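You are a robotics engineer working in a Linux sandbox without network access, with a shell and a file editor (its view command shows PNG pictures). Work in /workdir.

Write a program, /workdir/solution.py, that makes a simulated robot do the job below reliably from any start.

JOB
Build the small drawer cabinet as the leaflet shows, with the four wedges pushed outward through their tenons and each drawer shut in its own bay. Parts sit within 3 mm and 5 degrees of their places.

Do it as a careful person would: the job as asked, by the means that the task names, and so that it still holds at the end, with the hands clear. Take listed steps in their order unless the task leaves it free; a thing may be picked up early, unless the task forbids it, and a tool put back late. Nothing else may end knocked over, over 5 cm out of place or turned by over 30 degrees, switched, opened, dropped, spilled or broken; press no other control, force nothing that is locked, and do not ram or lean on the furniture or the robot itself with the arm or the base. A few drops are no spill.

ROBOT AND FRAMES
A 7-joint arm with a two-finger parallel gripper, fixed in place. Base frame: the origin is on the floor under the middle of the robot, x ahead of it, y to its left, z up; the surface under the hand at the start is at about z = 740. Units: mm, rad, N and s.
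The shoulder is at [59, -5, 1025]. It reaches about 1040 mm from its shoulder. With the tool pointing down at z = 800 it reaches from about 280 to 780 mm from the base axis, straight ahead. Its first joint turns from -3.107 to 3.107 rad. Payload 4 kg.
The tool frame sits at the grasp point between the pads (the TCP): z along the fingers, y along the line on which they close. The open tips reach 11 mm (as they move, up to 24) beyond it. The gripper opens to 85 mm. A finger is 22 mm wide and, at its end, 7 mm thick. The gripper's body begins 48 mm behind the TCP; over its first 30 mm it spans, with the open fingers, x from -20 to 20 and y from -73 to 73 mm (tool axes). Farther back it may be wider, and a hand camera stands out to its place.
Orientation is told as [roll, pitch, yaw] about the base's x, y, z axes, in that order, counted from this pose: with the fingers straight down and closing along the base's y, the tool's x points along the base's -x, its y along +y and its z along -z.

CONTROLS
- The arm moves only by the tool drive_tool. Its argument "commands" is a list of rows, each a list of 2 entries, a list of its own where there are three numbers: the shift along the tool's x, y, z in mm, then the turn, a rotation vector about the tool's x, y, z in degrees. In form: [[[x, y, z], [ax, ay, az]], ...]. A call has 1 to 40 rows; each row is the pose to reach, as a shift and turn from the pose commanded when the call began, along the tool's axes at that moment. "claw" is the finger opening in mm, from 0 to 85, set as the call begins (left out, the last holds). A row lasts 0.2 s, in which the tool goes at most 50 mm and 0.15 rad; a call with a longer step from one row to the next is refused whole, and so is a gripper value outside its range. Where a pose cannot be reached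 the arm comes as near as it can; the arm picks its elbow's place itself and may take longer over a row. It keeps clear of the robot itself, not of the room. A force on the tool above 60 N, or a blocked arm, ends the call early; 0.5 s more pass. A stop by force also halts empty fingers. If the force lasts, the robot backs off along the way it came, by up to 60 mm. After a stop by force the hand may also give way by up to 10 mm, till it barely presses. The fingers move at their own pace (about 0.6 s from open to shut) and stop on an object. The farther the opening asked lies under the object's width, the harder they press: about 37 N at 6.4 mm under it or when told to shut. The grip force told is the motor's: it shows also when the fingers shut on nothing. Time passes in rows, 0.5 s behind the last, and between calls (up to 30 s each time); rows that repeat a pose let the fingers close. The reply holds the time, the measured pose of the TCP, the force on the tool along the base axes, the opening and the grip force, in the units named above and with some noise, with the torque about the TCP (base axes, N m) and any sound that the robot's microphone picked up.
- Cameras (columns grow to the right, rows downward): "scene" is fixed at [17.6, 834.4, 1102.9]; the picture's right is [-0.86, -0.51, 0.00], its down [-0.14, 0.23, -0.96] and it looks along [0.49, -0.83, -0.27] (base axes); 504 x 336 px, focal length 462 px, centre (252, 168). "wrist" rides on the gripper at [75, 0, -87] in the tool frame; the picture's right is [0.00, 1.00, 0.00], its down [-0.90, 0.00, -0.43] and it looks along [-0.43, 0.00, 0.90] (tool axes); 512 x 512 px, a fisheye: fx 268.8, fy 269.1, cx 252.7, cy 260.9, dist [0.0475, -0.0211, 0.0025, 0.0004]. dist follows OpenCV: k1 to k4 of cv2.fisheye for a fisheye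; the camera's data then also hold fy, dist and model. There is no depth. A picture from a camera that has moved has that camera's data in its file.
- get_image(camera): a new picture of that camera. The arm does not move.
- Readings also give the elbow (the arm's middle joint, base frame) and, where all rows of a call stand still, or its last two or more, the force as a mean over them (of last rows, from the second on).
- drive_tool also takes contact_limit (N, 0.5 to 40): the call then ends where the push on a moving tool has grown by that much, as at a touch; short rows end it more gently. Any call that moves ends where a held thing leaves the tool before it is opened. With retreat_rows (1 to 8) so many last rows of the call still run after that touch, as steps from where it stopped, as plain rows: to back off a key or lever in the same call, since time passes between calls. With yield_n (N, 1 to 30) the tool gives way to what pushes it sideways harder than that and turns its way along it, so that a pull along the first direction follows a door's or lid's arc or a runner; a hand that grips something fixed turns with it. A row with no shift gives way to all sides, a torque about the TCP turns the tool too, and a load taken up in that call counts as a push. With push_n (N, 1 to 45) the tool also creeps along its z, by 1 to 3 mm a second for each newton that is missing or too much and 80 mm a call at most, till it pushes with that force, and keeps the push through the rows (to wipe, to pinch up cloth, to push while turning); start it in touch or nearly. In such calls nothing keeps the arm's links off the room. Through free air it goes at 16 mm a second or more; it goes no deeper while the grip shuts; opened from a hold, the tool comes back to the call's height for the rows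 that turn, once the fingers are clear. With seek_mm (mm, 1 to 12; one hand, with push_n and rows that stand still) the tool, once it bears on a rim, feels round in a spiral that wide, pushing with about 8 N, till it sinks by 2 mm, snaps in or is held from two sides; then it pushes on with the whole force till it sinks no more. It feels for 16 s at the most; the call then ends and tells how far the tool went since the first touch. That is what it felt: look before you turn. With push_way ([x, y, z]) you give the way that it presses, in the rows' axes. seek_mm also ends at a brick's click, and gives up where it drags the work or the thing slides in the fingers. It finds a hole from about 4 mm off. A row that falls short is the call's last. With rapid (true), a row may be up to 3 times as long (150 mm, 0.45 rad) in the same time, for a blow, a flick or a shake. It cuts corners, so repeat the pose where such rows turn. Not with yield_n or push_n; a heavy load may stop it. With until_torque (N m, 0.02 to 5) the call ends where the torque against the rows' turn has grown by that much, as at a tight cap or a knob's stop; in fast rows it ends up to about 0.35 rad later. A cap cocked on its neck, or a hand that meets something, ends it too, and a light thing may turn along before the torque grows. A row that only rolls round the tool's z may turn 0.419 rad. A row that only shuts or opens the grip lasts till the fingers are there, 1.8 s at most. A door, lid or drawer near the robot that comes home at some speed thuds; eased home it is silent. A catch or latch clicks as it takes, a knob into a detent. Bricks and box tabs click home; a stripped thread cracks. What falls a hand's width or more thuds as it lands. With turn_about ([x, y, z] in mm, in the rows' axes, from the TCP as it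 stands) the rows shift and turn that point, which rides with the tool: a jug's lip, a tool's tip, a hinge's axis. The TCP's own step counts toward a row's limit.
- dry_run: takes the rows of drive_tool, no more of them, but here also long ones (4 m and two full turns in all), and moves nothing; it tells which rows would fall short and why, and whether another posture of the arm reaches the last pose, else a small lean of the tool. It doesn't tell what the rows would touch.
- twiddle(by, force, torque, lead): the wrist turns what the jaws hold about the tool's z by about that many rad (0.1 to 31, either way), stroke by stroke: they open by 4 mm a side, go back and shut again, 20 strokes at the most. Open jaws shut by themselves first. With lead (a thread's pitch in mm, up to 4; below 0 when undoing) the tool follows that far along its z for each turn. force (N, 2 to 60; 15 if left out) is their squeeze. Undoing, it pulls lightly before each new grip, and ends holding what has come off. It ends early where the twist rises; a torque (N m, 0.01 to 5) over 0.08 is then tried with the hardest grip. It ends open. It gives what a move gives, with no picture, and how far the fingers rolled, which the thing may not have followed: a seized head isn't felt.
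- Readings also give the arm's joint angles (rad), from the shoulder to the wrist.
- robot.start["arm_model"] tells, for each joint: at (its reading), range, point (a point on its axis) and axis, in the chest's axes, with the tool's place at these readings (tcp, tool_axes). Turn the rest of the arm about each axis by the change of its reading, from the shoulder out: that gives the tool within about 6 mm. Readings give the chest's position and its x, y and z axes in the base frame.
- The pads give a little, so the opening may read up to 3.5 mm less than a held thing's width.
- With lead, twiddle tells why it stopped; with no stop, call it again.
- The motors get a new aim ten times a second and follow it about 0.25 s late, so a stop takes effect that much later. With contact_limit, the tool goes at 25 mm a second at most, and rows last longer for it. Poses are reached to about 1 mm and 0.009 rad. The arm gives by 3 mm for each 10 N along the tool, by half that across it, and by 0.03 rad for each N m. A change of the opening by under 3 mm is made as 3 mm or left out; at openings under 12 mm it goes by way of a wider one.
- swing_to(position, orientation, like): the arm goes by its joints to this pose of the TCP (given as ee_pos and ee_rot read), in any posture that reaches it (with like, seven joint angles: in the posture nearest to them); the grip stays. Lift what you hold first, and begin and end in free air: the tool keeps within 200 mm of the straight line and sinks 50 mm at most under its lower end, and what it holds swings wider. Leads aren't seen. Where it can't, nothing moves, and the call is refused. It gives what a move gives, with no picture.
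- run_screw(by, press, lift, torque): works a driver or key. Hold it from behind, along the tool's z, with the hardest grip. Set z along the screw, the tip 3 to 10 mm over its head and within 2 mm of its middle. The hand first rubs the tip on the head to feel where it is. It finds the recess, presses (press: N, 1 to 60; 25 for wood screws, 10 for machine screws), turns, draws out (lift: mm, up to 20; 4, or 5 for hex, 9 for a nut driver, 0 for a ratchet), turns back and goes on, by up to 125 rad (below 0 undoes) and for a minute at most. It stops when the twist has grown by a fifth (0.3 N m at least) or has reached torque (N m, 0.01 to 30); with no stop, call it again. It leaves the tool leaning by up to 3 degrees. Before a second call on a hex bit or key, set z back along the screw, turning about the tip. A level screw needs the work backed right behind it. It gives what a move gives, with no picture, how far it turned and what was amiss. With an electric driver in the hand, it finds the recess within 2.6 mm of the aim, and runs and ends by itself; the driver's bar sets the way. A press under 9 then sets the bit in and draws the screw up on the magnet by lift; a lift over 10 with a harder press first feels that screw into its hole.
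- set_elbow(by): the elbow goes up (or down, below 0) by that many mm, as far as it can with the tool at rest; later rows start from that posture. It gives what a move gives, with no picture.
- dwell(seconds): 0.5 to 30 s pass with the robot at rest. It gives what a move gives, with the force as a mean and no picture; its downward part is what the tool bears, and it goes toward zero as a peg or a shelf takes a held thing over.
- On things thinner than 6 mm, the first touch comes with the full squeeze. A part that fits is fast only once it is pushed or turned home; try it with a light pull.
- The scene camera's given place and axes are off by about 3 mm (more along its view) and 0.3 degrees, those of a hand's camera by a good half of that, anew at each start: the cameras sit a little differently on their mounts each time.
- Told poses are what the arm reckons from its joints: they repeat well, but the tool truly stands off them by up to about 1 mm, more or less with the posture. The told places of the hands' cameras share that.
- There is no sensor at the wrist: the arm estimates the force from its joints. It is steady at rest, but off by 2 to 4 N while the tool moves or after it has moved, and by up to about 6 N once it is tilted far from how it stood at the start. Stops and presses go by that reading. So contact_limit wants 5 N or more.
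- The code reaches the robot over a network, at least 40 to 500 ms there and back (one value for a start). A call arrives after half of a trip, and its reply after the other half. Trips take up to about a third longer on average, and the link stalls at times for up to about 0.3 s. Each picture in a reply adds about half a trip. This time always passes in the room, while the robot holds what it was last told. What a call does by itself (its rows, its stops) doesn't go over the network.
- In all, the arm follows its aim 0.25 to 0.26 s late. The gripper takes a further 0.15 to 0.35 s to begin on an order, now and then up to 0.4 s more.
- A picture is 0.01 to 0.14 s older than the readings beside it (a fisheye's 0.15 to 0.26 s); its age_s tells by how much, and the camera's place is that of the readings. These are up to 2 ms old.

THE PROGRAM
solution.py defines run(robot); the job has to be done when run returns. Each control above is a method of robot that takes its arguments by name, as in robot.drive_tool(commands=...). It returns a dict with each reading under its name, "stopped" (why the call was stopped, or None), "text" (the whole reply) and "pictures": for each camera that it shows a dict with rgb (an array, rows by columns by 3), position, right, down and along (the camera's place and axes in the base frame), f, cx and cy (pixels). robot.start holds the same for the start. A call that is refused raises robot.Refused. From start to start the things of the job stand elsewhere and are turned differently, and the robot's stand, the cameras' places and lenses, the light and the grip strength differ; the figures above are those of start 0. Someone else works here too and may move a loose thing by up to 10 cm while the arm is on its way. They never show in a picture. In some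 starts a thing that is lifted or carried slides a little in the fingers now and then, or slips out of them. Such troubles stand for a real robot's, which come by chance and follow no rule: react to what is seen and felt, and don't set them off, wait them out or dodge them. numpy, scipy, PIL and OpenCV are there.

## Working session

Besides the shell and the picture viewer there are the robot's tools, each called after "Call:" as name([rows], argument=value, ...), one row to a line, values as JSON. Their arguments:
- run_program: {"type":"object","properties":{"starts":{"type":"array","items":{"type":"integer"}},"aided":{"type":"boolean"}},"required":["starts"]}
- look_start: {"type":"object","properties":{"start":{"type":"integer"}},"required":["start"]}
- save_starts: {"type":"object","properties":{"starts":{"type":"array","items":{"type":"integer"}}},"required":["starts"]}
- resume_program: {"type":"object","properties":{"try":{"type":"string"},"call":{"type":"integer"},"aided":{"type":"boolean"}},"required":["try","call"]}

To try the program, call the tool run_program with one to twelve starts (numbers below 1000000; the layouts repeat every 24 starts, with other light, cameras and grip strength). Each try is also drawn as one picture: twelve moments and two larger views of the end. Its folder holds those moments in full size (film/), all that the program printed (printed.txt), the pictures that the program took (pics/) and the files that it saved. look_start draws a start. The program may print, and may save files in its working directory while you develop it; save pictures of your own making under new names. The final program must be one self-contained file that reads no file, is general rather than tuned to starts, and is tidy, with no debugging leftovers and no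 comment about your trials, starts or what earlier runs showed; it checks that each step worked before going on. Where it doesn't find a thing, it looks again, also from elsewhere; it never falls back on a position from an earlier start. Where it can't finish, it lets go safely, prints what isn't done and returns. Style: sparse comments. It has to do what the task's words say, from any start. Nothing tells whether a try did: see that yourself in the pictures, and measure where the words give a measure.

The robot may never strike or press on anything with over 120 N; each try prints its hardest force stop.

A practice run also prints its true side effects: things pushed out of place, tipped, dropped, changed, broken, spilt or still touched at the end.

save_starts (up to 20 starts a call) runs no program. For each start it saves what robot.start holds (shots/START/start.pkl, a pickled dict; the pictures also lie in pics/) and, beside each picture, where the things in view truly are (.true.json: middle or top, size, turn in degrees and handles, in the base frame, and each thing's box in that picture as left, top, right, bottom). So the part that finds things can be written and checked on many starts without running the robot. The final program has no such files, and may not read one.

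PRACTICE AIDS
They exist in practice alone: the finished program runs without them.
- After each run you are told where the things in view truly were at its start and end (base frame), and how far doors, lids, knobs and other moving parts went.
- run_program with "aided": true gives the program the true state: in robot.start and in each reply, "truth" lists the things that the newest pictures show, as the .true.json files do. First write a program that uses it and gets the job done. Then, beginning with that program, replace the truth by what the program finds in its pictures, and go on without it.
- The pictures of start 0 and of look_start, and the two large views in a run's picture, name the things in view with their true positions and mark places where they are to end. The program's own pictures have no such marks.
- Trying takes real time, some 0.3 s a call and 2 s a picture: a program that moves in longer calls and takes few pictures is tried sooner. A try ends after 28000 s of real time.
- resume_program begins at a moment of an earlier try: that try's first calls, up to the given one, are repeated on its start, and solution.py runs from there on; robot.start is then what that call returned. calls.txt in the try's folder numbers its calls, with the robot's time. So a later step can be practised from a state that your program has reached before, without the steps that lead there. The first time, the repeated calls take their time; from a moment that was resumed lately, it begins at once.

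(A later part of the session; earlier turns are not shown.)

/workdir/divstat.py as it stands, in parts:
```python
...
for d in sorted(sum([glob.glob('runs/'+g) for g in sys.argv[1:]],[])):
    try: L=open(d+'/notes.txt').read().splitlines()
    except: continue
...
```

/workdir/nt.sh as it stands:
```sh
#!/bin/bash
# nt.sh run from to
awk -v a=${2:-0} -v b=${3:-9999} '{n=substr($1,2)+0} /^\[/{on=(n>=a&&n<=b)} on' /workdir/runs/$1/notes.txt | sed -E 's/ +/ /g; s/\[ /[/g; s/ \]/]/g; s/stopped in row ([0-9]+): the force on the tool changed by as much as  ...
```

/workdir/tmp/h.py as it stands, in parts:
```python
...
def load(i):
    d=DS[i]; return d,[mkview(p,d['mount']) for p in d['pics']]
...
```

View /workdir/tmp/m73.png

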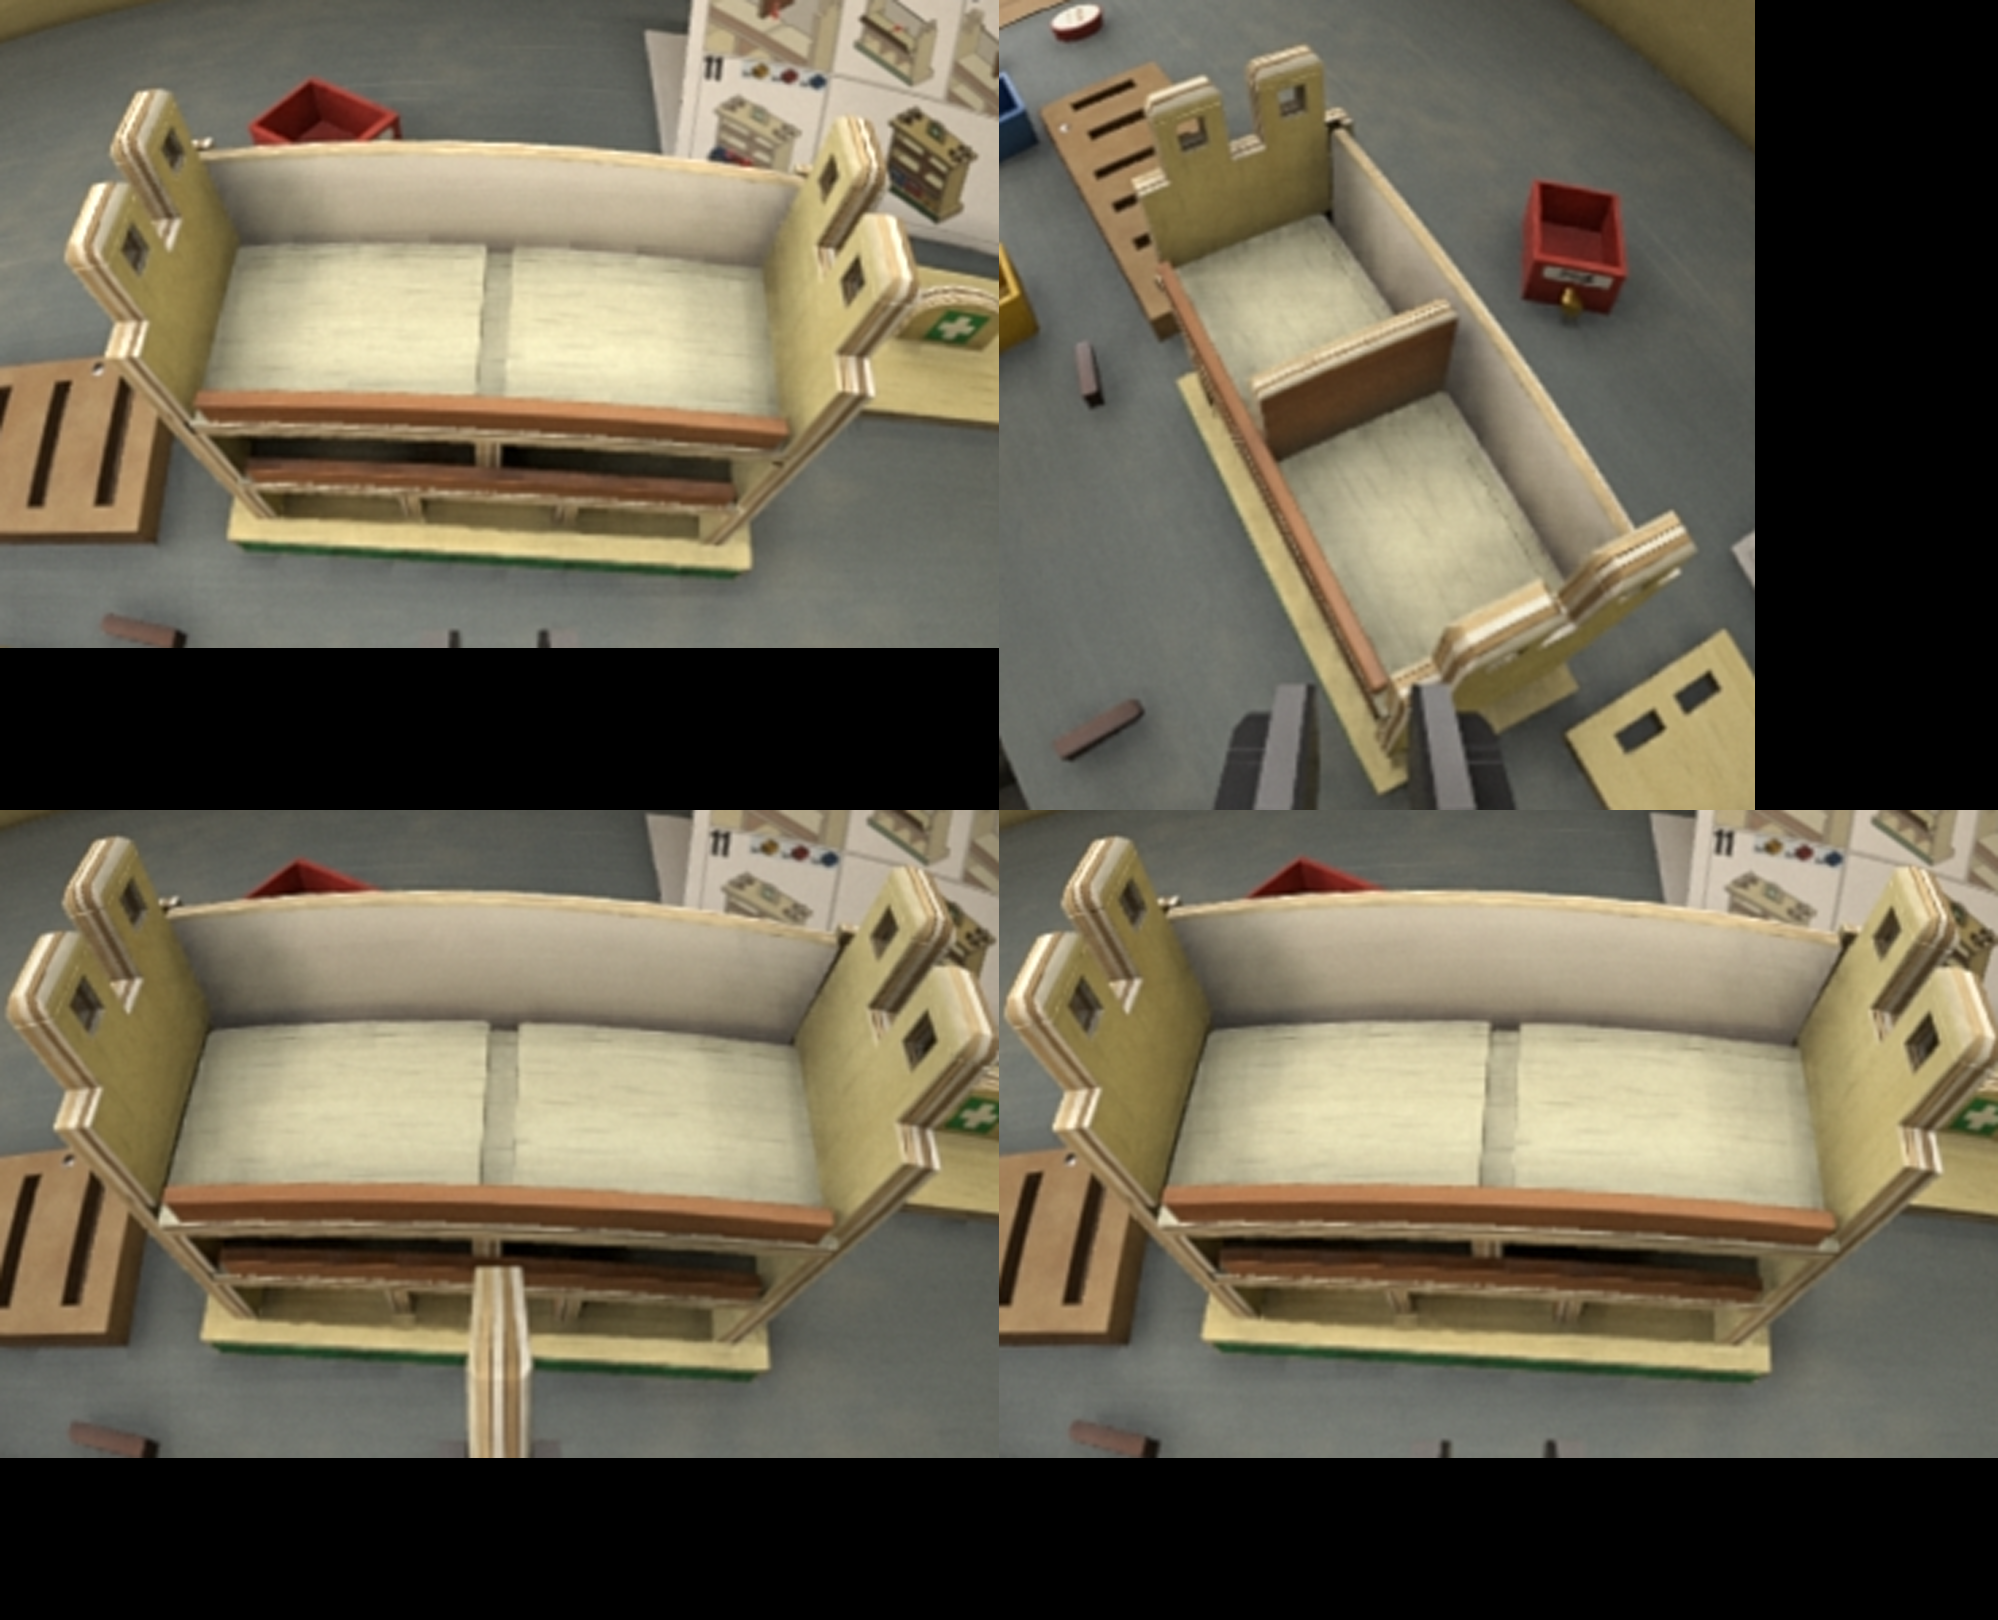

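```bash
cd /workdir && for d in runs/05*_start* runs/04[6-9]_start*; do grep -H -E "==|FELT" $d/notes.txt | grep -B1 FELT | grep -v '^--' | sed 's/runs\///; s/\/notes.txt//' | cut -c1-130; done; grep -n -A12 -E "^def (shelf|divider|plinth|side)|'shelf'|'divider'" src/a_geom.py | head -120
```

```text
050_start68:[104 235] == bottom divider [422.93 419.95 794.71   0.78   0.47] 22 0
050_start68:[118 277] FELT [-0.74 -1.49 -6.45] [0.35 0.57 1.32] 
050_start69:[123 336] == bottom divider [527.39 384.27 794.78   0.78   0.47] 22 0
050_start69:[137 367] FELT [-0.32 -1.11 -6.04] [0.79 0.99 0.81] 
050_start70:[135 352] == bottom divider [461.27 388.48 794.9   -2.35   0.47] 22 180
050_start70:[151 391] FELT [-0.04 -0.37 -6.58] [0.02 0.09 1.46] 
050_start71:[196 585] == bottom divider [493.15 419.93 794.82   0.78   0.47] 22 0
050_start71:[210 612] FELT [ 0.17  0.16 -6.09] [ 0.14 -0.04  1.41] 
050_start73:[110 274] == bottom divider [463.04 319.19 794.84  -2.35   0.47] 22 180
050_start73:[125 318] FELT [ 1.49  1.13 -9.77] [0.2  0.85 0.  ] 
050_start73:[294 761] == upper divider [348.73 392.2  793.46   0.79   0.  ] 22 0
050_start73:[308 802] FELT [ 0.19 -3.17 -0.05] [ 0.27  2.44 -3.3 ] 
050_start73:[334 874] FELT [ 0.84 -1.44 -0.98] [-4.35  0.89 -3.56] 
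050_start76:[191 571] == bottom divider [496.26 415.87 794.77   0.78   0.47] 22 0
050_start76:[205 602] FELT [-1.12  1.28 -7.28] [ 0.22 -4.05 -1.6 ] 
050_start77:[128 359] == bottom divider [458.01 384.75 794.81   0.79   0.47] 22 0
050_start77:[142 390] FELT [ 0.2  -0.97 -6.59] [0.32 1.3  0.34] 
050_start78:[112 259] == bottom divider [391.08 450.27 794.82   0.79   0.47] 22 0
050_start78:[127 304] FELT [-1.82  2.81 -7.12] [ 1.01 -2.94  2.08] 
253:def plinth_shape():
254-    s = Shape((-125, 125, -55, 55, 0, 24))
255-    s.flat(-125, 125, -55, 55, 24, pale=True)
256-    for k in (-1, 1):
257-        s.flat(105 * k - 6.4, 105 * k + 6.4, -25.4, 25.4, 24, pale=True, hole=True)
258-        s.flat(34.5 * k - 4.9, 34.5 * k + 4.9, -38.9, 33.9, 24, pale=True, hole=True)
259-    return s
260-
261-
262:def side_shape(inward):
263-    """The origin lies between the shoulders; the grooved face looks along inward times x."""
264-    s = Shape((-6, 6, -45, 45, 0, 151.2), (-6, 6, -25, 25, -14, 0),
265-              (-6, 6, -33, -7, 151.2, 186), (-6, 6, 7, 33, 151.2, 186), step=5)
266-    half = [(25, -12), (25, 0), (45, 0), (45, 151.2), (33, 151.2), (33, 184), (7, 184), (7, 151.2)]
267-    s.prism(half + [(-y, z) for y, z in half[::-1]], -6, 6, skip=(5, 9, 15))
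268-    for x, y in grid((-6, 6), (-20, 20)):
269-        s.face([(x, y - 5.4, 162.2), (x, y + 5.4, 162.2), (x, y + 5.4, 176), (x, y - 5.4, 176)], X * x / 6, hole=True)
270-    return grooved(s, inward)
271-
272-
273-def grooved(s, inward):
274-    for y0, y1, z0, z1 in ((-45, 33.6, 41.6, 51.4), (-45, 33.6, 96.6, 106.4), (33.6, 40.4, 0, 151.2)):
--
286:def divider_shape():
287-    s = Shape((-4.5, 4.5, -36, 36, 0, 49), step=3)
288-    s.block(-4.5, 4.5, -36, 36, 0.7, 48.3)
289-    return s
290-
291-
292:def shelf_shape():
293-    s = Shape((-103.5, 103.5, -39, 39, 0, 9), (-96, 96, -39, -33, 9, 23))
294-    for k in (-1, 1):
295-        corners = [(k * x, y, 9) for x, y in ((4.9, -33), (4.9, 33), (103.2, 33), (103.2, -39))]
296-        s.face(corners, Z, pale=True, skip=(1, 3))
297-    s.flat(-96, 96, -39, -33, 23)
298-    s.face([(-96, -39, 9), (96, -39, 9), (96, -39, 23), (-96, -39, 23)], -Y, skip=(0, 2))
299-    s.face([(-96, -33, 9), (96, -33, 9), (96, -33, 23), (-96, -33, 23)], Y, skip=(2,))
300-    s.edge((-103.5, -39, 0), (103.5, -39, 0), -Y)
301-    return s
302-
303-
304-def top_shape():
--
379:          'divider': divider_shape(), 'shelf': shelf_shape(), 'top': top_shape(), 'wedge': wedge_shape(),
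380-          'rack': stand_shape(280, 104, 24), 'holder': stand_shape(140, 40, 28), **dict.fromkeys(DRAWERS, drawer_shape())}
381-STANDS = [('rack', frame()), ('holder', frame((295, 73, 0)))]
382-RACKED = [('left side', frame((-117, 0, 24))), ('right side', frame((-67, 0, 24))), ('back', frame((295, 73, 6))),
383:          *[('divider', frame((x, 0, 10))) for x in (-15, 29, 73, 117)]]
384-SHAPES['kit'] = joined([(SHAPES[kind], T) for kind, T in STANDS + RACKED])
385-FALLEN = {**SHAPES, 'wedge': fallen_wedge_shape(), **dict.fromkeys(DRAWERS, fallen_drawer_shape())}
386-GROOVES = {kind: grooved(Shape(*SHAPES[kind].boxes), inward) for kind, inward in (('left side', 1), ('right side', -1))}
387-FEET = [foot_shape(x) for x in (-103.5, 103.5)]
388:EDGE_ON = ('back', 'divider')
389-
390-
391-def rests(kind, *rolls):
392-    """The poses in which a part can rest on the plane z = 0, with its middle over the origin."""
393-    poses = [frame(rot=spin(np.radians(roll) * unit(axis))) for axis, roll in rolls]
394-    points = [apply(T, SHAPES[kind].corners) for T in poses]
395-    return [shifted(T, -np.r_[(p.min(0) + p.max(0))[:2] / 2, p[:, 2].min()]) for T, p in zip(poses, points)]
396-
397-
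398-UPRIGHT, ON_SIDE = (Z, 0), [(Y, 90), (Y, -90)]
399-RESTS = {kind: rests(kind, *rolls) for kinds, rolls in (
400:    (('plinth', 'shelf', 'top'), [UPRIGHT]), (('left side', 'right side'), ON_SIDE), (('back',), [UPRIGHT]),
401:    (('divider',), [UPRIGHT, (Y, 90), (X, 90)]),
402-    (('wedge',), [UPRIGHT, *ON_SIDE, (X, 188.3), (X, 90), (X, -90)]),
403-    (DRAWERS, [UPRIGHT, *ON_SIDE, (X, -90), (X, 180)])) for kind in kinds}
```

```bash
cd /workdir && W=150 ./nt.sh 050_start68 440 640 | grep -E "==|pushed|MISS|ready|held|TROUBLE|gripped" | head -90
```

```text
[441 959] held red drawer 0.77 0.78 205 [-0.08 1.46 0.35 0.87 -0.02 0.02] [-0.08 1.73 0.36 1.11 -0 0.02] nominal 
[441 959] pushed True F [0.2 -3.4 -3.9] missing [-0.88 3.92 0.79] lean [0.25 0.04 0.18] 
[441 959] MISS True 0.4805531715152592
[447 977] held red drawer 0.78 0.8 205 [-0.09 1.37 0.27 0.62 0 0.02] [-0.09 2.1 0.52 1.44 0.02 0.02] nominal 
[449 979] held red drawer 0.82 0.82 205 [-0.08 1.92 0.59 1.35 0 0.02] [-0.08 2.2 0.56 1.54 0.02 0.02] nominal 
[450 981] ready red drawer [-0.11 -0.5 -0.56 0.15 -0.27 -0.32] F [4.2 -1.5 -2.2]
[452 983] held red drawer 0.79 0.79 205 [-0.08 1.62 0.58 1.07 -0.04 0.04] [-0.08 1.91 0.56 1.33 -0.04 0.05] nominal 
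[452 983] pushed True F [-0.6 -3.7 -2.2] missing [-1.01 3.89 0.31] lean [0.08 0.12 0.15] 
[452 983] MISS True 0.4622488165956058
[458 1001] held red drawer 0.77 0.82 205 [-0.1 1.81 0.54 1.18 0 0.04] [-0.09 2.58 0.79 1.98 0.02 0.02] nominal 
[460 1003] held red drawer 0.83 0.83 205 [-0.02 -0 0 -0.01 0.02 0.01] [-0.01 -0.01 0 -0.01 0.02 0.01] nominal 
[461 1004] ready red drawer [0.1 0.31 -0.21 -0.09 0.15 0.17] F [2.6 -0.3 -4.3]
[463 1007] held red drawer 0.83 0.83 164 [-0.01 -0.12 -0.02 -0.12 0.01 0.] [-0.01 -0.15 -0.03 -0.16 0.01 0.] nominal 
[463 1007] pushed True F [-0.1 -5.1 -3.1] missing [-1.36 2.69 -0.4] lean [-0.05 -0.06 -0.08] 
[463 1007] MISS False 0.09407812680253669
[469 1026] held red drawer 0.83 0.83 205 [-0.03 -0 0.01 -0.04 0.02 0.01] [-0.03 -0.01 0.01 -0.05 0.02 0.01] nominal 
[471 1028] held red drawer 0.83 0.83 205 [-0.01 0.05 0.08 0.09 -0 0.01] [-0.01 0.06 0.08 0.1 -0 0.02] nominal 
[472 1030] ready red drawer [-0.19 -0.14 -0.57 0.15 -0.29 -0.15] F [2.2 -1.4 -1.7]
[474 1033] held red drawer 0.77 0.77 205 [-0.01 -0.13 0.41 0.43 -0.01 0.03] [-0.01 -0.13 0.43 0.48 -0.01 0.02] nominal 
[474 1033] pushed True F [-0.5 -5.1 -1.] missing [0.26 4.28 0.16] lean [0.13 0.11 0.17] 
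[474 1033] MISS True 0.19871592478817704
[480 1052] held red drawer 0.81 0.81 205 [-0 0.19 0.66 0.87 -0.02 0.02] [-0 0.23 0.67 0.94 -0.02 0.02] nominal 
[482 1054] held red drawer 0.81 0.82 205 [-0.01 0.21 0.65 0.87 -0.01 0.03] [-0.01 0.25 0.67 0.96 -0.01 0.03] nominal 
[483 1055] ready red drawer [-0.86 0.24 -0.18 0.08 0.07 -0.21] F [2.4 -1.3 -4.1]
[485 1058] held red drawer 0.84 0.84 164 [0 -0.09 0.51 0.5 -0.02 0.02] [0.01 -0.05 0.56 0.61 -0.03 0.01] nominal 
[485 1058] pushed True F [0.7 -5.7 -4.4] missing [-1.58 2.92 0.13] lean [-0.03 -0.02 -0.04] 
[485 1058] MISS False 0.39720051476863955
[489 1069] TROUBLE the red drawer does not go in ['build', 'put_in']
[491 1076] held red drawer 0.83 0.83 205 [-0.01 0.02 0.42 0.51 0.01 0.03] [-0.01 0.02 0.43 0.54 0.01 0.03] nominal 
[499 1091] == red drawer [619.82 -10.36 771.22 -2.36 -0.42] 74 0
[503 1100] gripped red drawer gap 58.3 off [0.24 0.24 -0.19 0.08 -0.01 -0.07] F [2.3 -0.7 -3.]
[506 1107] held red drawer 0.76 0.8 205 [0.02 -0.22 0.26 0.13 -0.02 -0.03] [0.02 0.46 0.63 1.02 0.02 -0.04] nominal 
[508 1109] held red drawer 0.81 0.81 205 [0.02 0.36 0.61 0.92 0.02 -0.04] [0.02 0.43 0.61 1 0.03 -0.05] nominal 
[509 1110] ready red drawer [0.21 -0.17 -0.13 0.01 -0 -0.07] F [2.7 -1.3 -3.6]
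[511 1113] held red drawer 0.78 0.8 188 [0.02 0.06 0.42 0.5 0.01 -0.05] [0.01 0.24 0.52 0.77 0.03 -0.05] nominal 
[511 1113] pushed True F [-0.8 -5.4 -1.6] missing [-0.6 3.48 0.12] lean [-0.01 0.01 0.] 
[511 1113] MISS True 0.24811622747773854
[517 1132] held red drawer 0.77 0.81 205 [0 0.09 0.46 0.47 -0.02 -0.02] [-0.01 0.49 0.7 1.09 0.01 -0.01] nominal 
[519 1134] held red drawer 0.81 0.81 205 [-0.01 0.42 0.71 1.04 0.03 -0.03] [-0.01 0.47 0.72 1.11 0.03 -0.03] nominal 
[520 1135] ready red drawer [0.38 -0.25 -0.1 0.05 -0.35 0.18] F [3 -1.2 -3.6]
[522 1138] held red drawer 0.8 0.8 205 [0 0.15 0.52 0.56 -0 -0.03] [0 0.19 0.54 0.67 0.01 -0.03] nominal 
[522 1138] pushed True F [0.2 -5.7 -2.5] missing [-0.82 4.55 0.72] lean [0.17 0.13 0.19] 
[522 1138] MISS True 0.2968815136622854
[528 1156] held red drawer 0.77 0.81 205 [0 0.32 0.57 0.71 -0.02 -0.02] [-0.01 0.6 0.76 1.19 0.01 -0.01] nominal 
[530 1158] held red drawer 0.81 0.82 205 [-0.02 0.48 0.72 1.05 0.01 -0.02] [-0.02 0.55 0.74 1.13 0.02 -0.01] nominal 
[531 1160] ready red drawer [0.14 -0.24 -0.35 -0.04 -0.25 0.2] F [1.7 -0.2 -3.5]
[533 1163] held red drawer 0.8 0.82 202 [-0.01 0.21 0.61 0.57 -0.05 -0.] [-0.02 0.31 0.64 0.77 -0 -0.01] nominal 
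[533 1163] pushed True F [-1.5 -5.8 -2.] missing [-0.62 4.55 0.04] lean [0.09 0.11 0.14] 
[533 1163] MISS True 0.19985404402591053
[539 1182] held red drawer 0.77 0.81 205 [-0.01 0.34 0.61 0.77 -0.02 -0.] [-0.02 0.61 0.79 1.25 0.01 -0.01] nominal 
[541 1183] held red drawer 0.82 0.82 205 [-0.03 0.49 0.76 1.14 0.02 -0.01] [-0.03 0.55 0.78 1.22 0.03 -0.01] nominal 
[542 1185] ready red drawer [-0.43 -0.78 -0.67 0.01 -0.16 0.08] F [2.5 -0.6 -2.6]
[544 1188] held red drawer 0.8 0.81 205 [-0.03 0.25 0.85 0.89 -0.02 -0.] [-0.03 0.31 0.88 1.02 -0.01 -0.01] nominal 
[544 1188] pushed False F [2 -2.5 -3.4] missing [-0.14 6.18 -0.02] lean [0.07 0.06 0.09] 
[544 1188] MISS True 0.03093487331621434
[550 1207] held red drawer 0.78 0.81 205 [-0.03 0.06 0.68 0.76 -0.03 0.01] [-0.03 0.64 1.03 1.63 0 0.] nominal 
[552 1208] held red drawer 0.83 0.84 205 [-0.04 0.53 0.98 1.45 0 0.] [-0.04 0.6 0.99 1.55 0.02 0.] nominal 
[553 1210] ready red drawer [-0.61 0.27 0.37 0.22 -0.37 -0.17] F [2.8 -0.7 -4.2]
[555 1213] held red drawer 0.78 0.78 205 [-0.03 0.21 0.85 0.87 -0.01 0.01] [-0.03 0.25 0.88 0.96 -0 0.] nominal 
[555 1213] pushed False F [0.4 -2.2 -5.9] missing [-0.74 6.27 1.03] lean [0.18 0.13 0.2] 
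[555 1213] MISS True 0.5247019595577599
[561 1232] held red drawer 0.78 0.8 205 [-0.04 0.38 0.89 0.98 -0.01 0.01] [-0.03 0.81 1.05 1.66 -0.02 0.02] nominal 
[563 1233] held red drawer 0.82 0.83 205 [-0.04 0.6 1.06 1.39 -0.02 0.02] [-0.04 0.68 1.04 1.55 -0.02 0.02] nominal 
[564 1235] ready red drawer [-0.47 -0 -0.57 0.02 -0.07 -0.27] F [1.9 -0.3 -1.8]
[566 1238] held red drawer 0.81 0.81 188 [-0.07 0.44 1.05 1.18 -0.02 0.03] [-0.07 0.51 1.07 1.33 -0.03 0.04] nominal 
[566 1238] pushed True F [2 -3.1 -2.5] missing [-0.48 0.61 -0.15] lean [-0.04 0.06 0.04] 
[568 1240] held red drawer 0.75 0.78 132 [-0.05 0.2 0.82 0.82 0 -0.01] [-0.06 0.31 1.13 1.28 0 -0.] nominal 
[568 1240] pushed True F [2.5 -0.5 -4.] missing [-0.18 1.22 0.03] lean [-0.01 0.01 0.] 
[577 1259] == yellow drawer [336.7 348.38 771.22 -2.25 -0.42] 74 0
[582 1269] gripped yellow drawer gap 58.3 off [-0.22 0.44 0.13 -0.18 0.16 -0.15] F [3 -1.6 -2.6]
[585 1286] held yellow drawer 0.75 0.79 205 [0 1.82 0.45 0.48 0.01 -0.05] [0.01 2.35 0.55 0.98 0.02 -0.05] nominal 
[587 1288] held yellow drawer 0.79 0.79 205 [-0 2.1 0.63 0.95 0.02 -0.05] [-0 2.39 0.58 1.06 0.03 -0.04] nominal 
[588 1289] ready yellow drawer [0.4 -0.55 -0.55 0.05 -0.14 0.19] F [2.6 -1.3 -3.6]
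[590 1292] held yellow drawer 0.77 0.78 168 [0.01 1.83 0.53 0.57 -0.03 -0.04] [0.01 2.18 0.55 0.8 -0.02 -0.05] nominal 
[590 1292] pushed True F [2.3 0.1 -1.8] missing [0.36 0.69 0.42] lean [0.12 0.03 0.08] 
[592 1294] held yellow drawer 0.76 0.76 132 [-0.06 1.32 0.49 0.27 -0.05 0.01] [-0.06 1.52 0.5 0.38 -0.05 0.01] nominal 
[592 1294] pushed True F [1.8 -0.3 -1.1] missing [-0.86 1.52 -0.27] lean [-0.01 0.01 0.] 
```

```bash
cd /workdir && grep -n -E "no view|no route|stop None|TROUBLE|FAILED|CHECKPOINT 1[5-7]|elbow" runs/050_start79/notes.txt | tail -50 | cut -c1-200; ./r - <<'E'
import pickle,numpy as np
s=pickle.load(open('shots/100/start.pkl','rb'))
print(np.array(s['arm_model']['range']))
E
```

```text
514:[530 1587] TROUBLE no view of the plinth ['recover', 'overlook', 'watch']
515:[530 1587] no view
516:[531 1618] stop None off 270.4 32.8 [ 0.3 -1.7  0.1] [ 1.12  1.07 -1.37  2.06  1.19  2.04  3.07]
517:[532 1623] stop None off 313.6 32.9 [ 0.4 -1.7  0.1] [ 1.13  1.07 -1.37  2.06  1.19  2.04  3.07]
518:[533 1628] stop None off 246.0 32.6 [-0.3 -1.7 -0.4] [ 1.12  1.06 -1.38  2.07  1.18  2.04  3.06]
519:[533 1628] no view
520:[534 1659] stop None off 267.6 32.7 [ 0.  -0.9  0. ] [ 1.11  1.07 -1.39  2.08  1.18  2.05  3.06]
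521:[535 1664] stop None off 310.7 32.8 [ 0.  -0.7 -0.5] [ 1.11  1.07 -1.4   2.08  1.18  2.05  3.06]
522:[536 1669] stop None off 242.8 32.3 [ 0.1 -0.5 -1. ] [ 1.1   1.06 -1.41  2.08  1.18  2.05  3.06]
523:[536 1669] TROUBLE no view of the plinth ['recover', 'overlook', 'watch']
524:[536 1669] no view
525:[537 1700] stop None off 265.5 32.3 [ 0.2  0.1 -0.6] [ 1.1   1.06 -1.41  2.09  1.18  2.04  3.06]
526:[538 1705] stop None off 309.1 32.4 [ 0.   0.  -1.3] [ 1.1   1.06 -1.41  2.08  1.18  2.05  3.06]
527:[539 1710] stop None off 240.6 32.2 [ 0.8 -0.4 -1.5] [ 1.09  1.06 -1.41  2.08  1.18  2.04  3.06]
528:[539 1710] no view
529:[540 1741] stop None off 262.9 32.2 [-0.2  0.2 -1.6] [ 1.09  1.05 -1.41  2.09  1.17  2.04  3.06]
530:[541 1746] stop None off 307.9 31.8 [-0.6  0.  -1.3] [ 1.08  1.05 -1.42  2.09  1.17  2.04  3.07]
531:[542 1751] stop None off 237.6 31.8 [-1.1 -0.5 -1.5] [ 1.08  1.06 -1.44  2.09  1.17  2.05  3.06]
532:[542 1751] TROUBLE no view of the plinth ['recover', 'overlook', 'watch']
533:[542 1751] no view
534:[543 1782] stop None off 260.3 31.9 [-1.2 -0.4 -1.7] [ 1.07  1.06 -1.44  2.09  1.17  2.05  3.06]
535:[544 1788] stop None off 305.6 32.0 [-1.2 -0.5 -1.6] [ 1.07  1.06 -1.44  2.09  1.17  2.05  3.06]
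536:[545 1793] stop None off 235.3 31.5 [-1.1 -1.1 -2.2] [ 1.06  1.05 -1.45  2.1   1.17  2.05  3.06]
537:[545 1793] no view
538:[546 1823] stop None off 258.8 31.5 [-1.4 -1.6 -2.3] [ 1.06  1.05 -1.45  2.09  1.17  2.05  3.07]
539:[547 1829] stop None off 304.3 31.5 [-2.4 -1.  -1.7] [ 1.06  1.05 -1.45  2.1   1.16  2.04  3.06]
540:[548 1834] stop None off 233.1 31.1 [-1.9 -1.3 -2.2] [ 1.05  1.04 -1.45  2.09  1.16  2.04  3.07]
541:[548 1834] TROUBLE no view of the plinth ['recover', 'overlook', 'watch']
542:[548 1834] no view
543:[549 1865] stop None off 256.8 31.1 [-2.  -1.4 -2.5] [ 1.05  1.04 -1.46  2.1   1.16  2.04  3.07]
544:[550 1870] stop None off 303.1 31.2 [-2.  -1.3 -2.4] [ 1.05  1.04 -1.46  2.1   1.16  2.04  3.07]
545:[551 1876] stop None off 230.3 30.8 [-1.5 -1.6 -2.1] [ 1.04  1.05 -1.48  2.11  1.16  2.05  3.05]
546:[551 1876] no view
547:[552 1906] stop None off 254.9 31.0 [-1.5 -1.7 -2.4] [ 1.04  1.04 -1.48  2.1   1.16  2.05  3.06]
548:[553 1912] stop None off 301.0 31.1 [-2.  -2.  -2.4] [ 1.04  1.04 -1.48  2.11  1.16  2.05  3.06]
549:[554 1918] stop None off 228.2 30.6 [-1.1 -2.  -1.5] [ 1.03  1.04 -1.49  2.11  1.15  2.05  3.06]
550:[554 1918] TROUBLE no view of the plinth ['recover', 'overlook', 'watch']
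551:[554 1918] no view
552:[555 1948] stop None off 253.6 30.6 [-1.3 -2.  -1.2] [ 1.03  1.04 -1.49  2.12  1.15  2.05  3.06]
553:[556 1954] stop None off 300.0 30.7 [-0.7 -2.1 -1.4] [ 1.03  1.04 -1.49  2.11  1.15  2.05  3.06]
554:[557 1960] stop None off 226.5 30.7 [-1.2 -2.1 -1.5] [ 1.02  1.04 -1.5   2.12  1.15  2.05  3.06]
555:[557 1960] no view
556:[558 1990] stop None off 251.8 30.3 [-0.5 -2.  -0.1] [ 1.02  1.03 -1.5   2.12  1.15  2.04  3.06]
557:[559 1996] stop None off 298.7 30.3 [-0.3 -2.  -0.3] [ 1.02  1.03 -1.51  2.12  1.15  2.04  3.06]
558:[560 2002] stop None off 224.4 30.4 [-0.6 -1.4 -0.2] [ 1.01  1.03 -1.51  2.12  1.15  2.04  3.06]
559:[560 2002] TROUBLE no view of the plinth ['recover', 'overlook', 'watch']
560:[560 2002] FAILED no view of the plinth
561:[561 2007] stop None off 249.9 30.1 [-0.3 -1.2  0.1] [ 1.01  1.03 -1.51  2.12  1.14  2.04  3.06]
562:[562 2013] stop None off 298.1 30.2 [-0.1 -1.3  0. ] [ 1.01  1.03 -1.51  2.12  1.14  2.04  3.06]
563:[563 2018] stop None off 222.0 30.0 [ 0.  -1.4 -0.4] [ 1.    1.04 -1.53  2.12  1.14  2.05  3.06]
[[-3.05433  3.05433]
 [-2.19911  2.19911]
 [-3.05433  3.05433]
 [ 0.03491  2.53073]
 [-3.05433  3.05433]
 [-2.04204  2.04204]
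 [-3.05433  3.05433]]
```

```bash
cd /workdir && sed -n 470,513p runs/050_start79/notes.txt | cut -c1-200; ./r - <<'E'
import pickle,numpy as np
L=pickle.load(open('runs/050_start79/log.pkl','rb'))
for k in range(498,522):
    n,a,d=L[k]
    print(k+1,n,np.round(d.get('ee_pos',[0])),np.round(d.get('ee_rot',[0]),2),np.round(d.get('joint angles',[0]),2),str(d.get('text',''))[:0])
print(L[516][2].get('text'))
E
```

```text
[496 1295] held yellow drawer 0.82 0.82 205 [-0.12  1.06  0.56  0.8  -0.01  0.09] [-0.12  1.23  0.56  0.9  -0.    0.09]  nominal 
[496 1295] cabinet 0.63 0.63 152 [-0.3  -0.64  0.15  0.07] [-0.3  -0.74  0.15] 
[497 1297] ready yellow drawer [-0.53 -0.32 -0.07 -0.21 -0.28 -0.12] F [-1.4  0.4  1. ]
[499 1300] held yellow drawer 0.83 0.83 186 [-0.14  0.78  0.45  0.5   0.    0.11] [-0.14  0.89  0.44  0.57  0.    0.12]  nominal 
[499 1300] cabinet 0.64 0.63 220 [-0.46 -0.34  0.27  0.12] [-0.71  0.05  0.36] 
[499 1300] pushed True F [-0.6 -0.5  1.2] missing [0.01 0.71 0.6 ] lean [0.17 0.17 0.16] 
[501 1302] held yellow drawer 0.83 0.84 128 [-0.07  0.86  0.43  0.55  0.01  0.02] [-0.07  1.02  0.58  0.84  0.    0.03]  nominal 
[501 1302] cabinet 0.62 0.66 260 [-0.31 -0.11  0.49  0.05] [-1.32  0.69  0.18] 
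[501 1302] pushed True F [-0.7  0.2  2.1] missing [0.34 0.14 0.27] lean [-0.02  0.03 -0.03] 
[503 1306] open
[504 1308] shut [  0.   -62.01  30.95  -1.57  -0.63] 26 -37.00207266925287
[508 1321] overlook 0.57 959 [ 0.02 -0.4   0.01] 
[508 1321] seated yellow drawer 0.88 0.89 41 [-0.69  0.09  0.04 -0.    0.01 -0.13] [-0.77  0.06  0.09 -0.    0.04 -0.13] 
[508 1321] CHECKPOINT 17 calls 507
[510 1328] overlook 0.57 1228 [-0.11 -0.37 -0.01] 
[510 1328] seated lower shelf 0.67 0.69 170 [ 0.22  0.81 -0.2   0.06 -0.03  0.07] [ 0.36  1.6  -0.85  0.14 -0.03  0.08] 
[511 1330] elbow 95 95 [ 1.44  1.09 -0.96  1.96  1.16  1.88  3.06] [ 1.44  1.09 -0.96  1.96  1.16  1.88  3.06] [ 0.17  0.03  0.12 -0.06 -0.01 -0.02]
[511 1330] no view
[512 1360] stop None off 302.1 35.0 [-0.9 -1.5  0.4] [ 1.26  1.14 -1.23  1.98  1.21  2.05  3.06]
[513 1367] stop None off 339.9 35.9 [-0.3 -1.5 -0.2] [ 1.25  1.14 -1.23  1.99  1.21  2.05  3.06]
[514 1372] stop None off 275.2 35.5 [-0.1 -1.5 -1.1] [ 1.24  1.12 -1.24  2.    1.21  2.04  3.06]
[515 1373] elbow 147 147 [ 1.24  1.12 -1.24  2.    1.21  2.04  3.06] [ 1.24  1.12 -1.24  2.    1.21  2.04  3.06] [-0.14  0.01 -0.02  0.    0.    0.  ]
[515 1373] no view
[516 1404] stop None off 293.2 35.2 [ 0.8 -0.5 -1.1] [ 1.23  1.12 -1.26  2.01  1.21  2.05  3.06]
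[517 1410] stop None off 331.5 34.9 [ 0.2 -0.9 -0.7] [ 1.22  1.12 -1.27  2.01  1.21  2.05  3.07]
[518 1415] stop None off 268.4 34.8 [-0.3 -0.9 -0.5] [ 1.21  1.11 -1.28  2.02  1.2   2.05  3.07]
[518 1415] TROUBLE no view of the shelf ['build', 'secure', 'is_seated', 'overlook', 'watch']
[518 1415] no view
[519 1446] stop None off 286.7 34.7 [-0.2 -2.2  0.4] [ 1.2   1.1  -1.28  2.03  1.2   2.04  3.06]
[520 1454] stop None off 326.2 34.8 [-0.4 -2.2  0.1] [ 1.2   1.1  -1.28  2.03  1.2   2.04  3.06]
[521 1461] stop None off 263.1 34.3 [-0.4 -3.3  0.2] [ 1.19  1.11 -1.31  2.03  1.2   2.05  3.06]
[521 1461] no view
[522 1492] stop None off 282.4 34.0 [-0.4 -3.1  0. ] [ 1.18  1.1  -1.31  2.03  1.2   2.05  3.06]
[523 1498] stop None off 322.8 34.0 [-1.1 -2.6  0.7] [ 1.18  1.1  -1.32  2.04  1.2   2.05  3.06]
[524 1504] stop None off 257.6 33.5 [-0.4 -2.5  0.3] [ 1.16  1.09 -1.32  2.04  1.2   2.04  3.07]
[524 1504] TROUBLE no view of the plinth ['recover', 'overlook', 'watch']
[524 1504] no view
[525 1534] stop None off 277.7 33.9 [-0.6 -2.7  0.5] [ 1.16  1.08 -1.33  2.05  1.19  2.04  3.06]
[526 1540] stop None off 319.2 33.4 [-0.1 -3.4  0.4] [ 1.16  1.08 -1.33  2.05  1.19  2.04  3.06]
[527 1545] stop None off 253.2 33.4 [-0.5 -2.4  0. ] [ 1.15  1.09 -1.35  2.05  1.19  2.05  3.06]
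[527 1545] no view
[528 1576] stop None off 274.0 33.3 [-1.1 -2.2 -0.6] [ 1.14  1.08 -1.35  2.05  1.19  2.05  3.06]
[529 1582] stop None off 316.5 33.1 [ 0.  -2.5 -0.1] [ 1.14  1.08 -1.36  2.05  1.19  2.05  3.06]
[530 1587] stop None off 249.9 33.1 [ 0.6 -1.7  0.3] [ 1.14  1.08 -1.36  2.06  1.19  2.05  3.06]
499 get_image [0] [0] [0] 
500 drive_tool [224. 254. 796.] [ 0.   -0.41 -0.1 ] [ 1.38  0.53 -0.05  2.43  1.24  0.46  0.43] 
501 get_image [0] [0] [0] 
502 drive_tool [224. 254. 796.] [ 0.   -0.41 -0.1 ] [ 1.38  0.53 -0.05  2.43  1.24  0.46  0.43] 
503 drive_tool [184. 258. 825.] [ 0.   -0.41 -0.1 ] [ 1.42  0.44 -0.19  2.4   0.98  0.6   0.56] 
504 drive_tool [169. 259. 795.] [-0.   -0.62 -0.1 ] [ 1.72  0.66 -0.12  2.38  1.14  0.73  0.11] 
505 drive_tool [230. 253. 795.] [ 0.   -0.63 -0.1 ] [ 1.59  0.66 -0.03  2.44  1.37  0.66  0.08] 
506 drive_tool [196. 257. 795.] [ 0.   -0.63 -0.1 ] [ 1.67  0.66 -0.09  2.41  1.24  0.71  0.08] 
507 drive_tool [146. 278. 878.] [0.   0.7  2.94] [ 1.11  0.93 -1.25  2.16  1.06  1.69  3.06] 
508 get_image [0] [0] [0] 
509 drive_tool [134. 336. 864.] [0.   1.01 3.02] [ 1.44  1.09 -0.96  1.96  1.16  1.88  3.06] 
510 get_image [0] [0] [0] 
511 set_elbow [135. 336. 864.] [0.   1.01 3.02] [ 1.44  1.09 -0.96  1.96  1.16  1.88  3.06] 
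512 drive_tool [151. 340. 889.] [-0.01  0.95  3.02] [ 1.26  1.14 -1.23  1.98  1.21  2.05  3.06] 
513 drive_tool [152. 339. 890.] [-0.01  0.94  3.01] [ 1.25  1.14 -1.23  1.99  1.21  2.05  3.06] 
514 drive_tool [155. 337. 895.] [-0.03  0.93  3.  ] [ 1.24  1.12 -1.24  2.    1.21  2.04  3.06] 
515 set_elbow [155. 337. 895.] [-0.03  0.93  3.  ] [ 1.24  1.12 -1.24  2.    1.21  2.04  3.06] 
516 drive_tool [156. 336. 897.] [-0.03  0.92  3.  ] [ 1.23  1.12 -1.26  2.01  1.21  2.05  3.06] 
517 drive_tool [157. 336. 898.] [-0.03  0.92  3.  ] [ 1.22  1.12 -1.27  2.01  1.21  2.05  3.07] 
518 drive_tool [159. 335. 900.] [-0.03  0.92  3.  ] [ 1.21  1.11 -1.28  2.02  1.2   2.05  3.07] 
519 drive_tool [160. 334. 902.] [-0.05  0.91  2.98] [ 1.2   1.1  -1.28  2.03  1.2   2.04  3.06] 
520 drive_tool [161. 334. 903.] [-0.05  0.91  2.98] [ 1.2   1.1  -1.28  2.03  1.2   2.04  3.06] 
521 drive_tool [162. 333. 904.] [-0.05  0.9   2.97] [ 1.19  1.11 -1.31  2.03  1.2   2.05  3.06] 
522 drive_tool [163. 332. 906.] [-0.05  0.89  2.97] [ 1.18  1.1  -1.31  2.03  1.2   2.05  3.06] 
clock: 1409.9
ee_pos: [157.3, 336.5, 897.9]
ee_rot: [-0.033, 0.918, 2.995]
force: [0.2, -0.9, -0.7]
torque: [0.0, -0.21, 0.16]
finger_gap: 26.2
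grasp_force: 0.0
joint angles: [1.216, 1.117, -1.271, 2.011, 1.208, 2.047, 3.067]
elbow: [199.1, 349.1, 1214.9]
out of reach, approached as far as the arm can: row 1 (row 1: joint 6, 7 at its end (1 is at the shoulder); short by 13.0 mm and 0.017 rad)
joints allow a turn about the tool's z of: [6.109, 0.0]
chest position: [-0.1, 0.2, 1024.7]
chest axes: [[1.0, 0.0, 0.0], [0.0, 1.0, 0.0], [0.0, 0.0, 1.0]]
```

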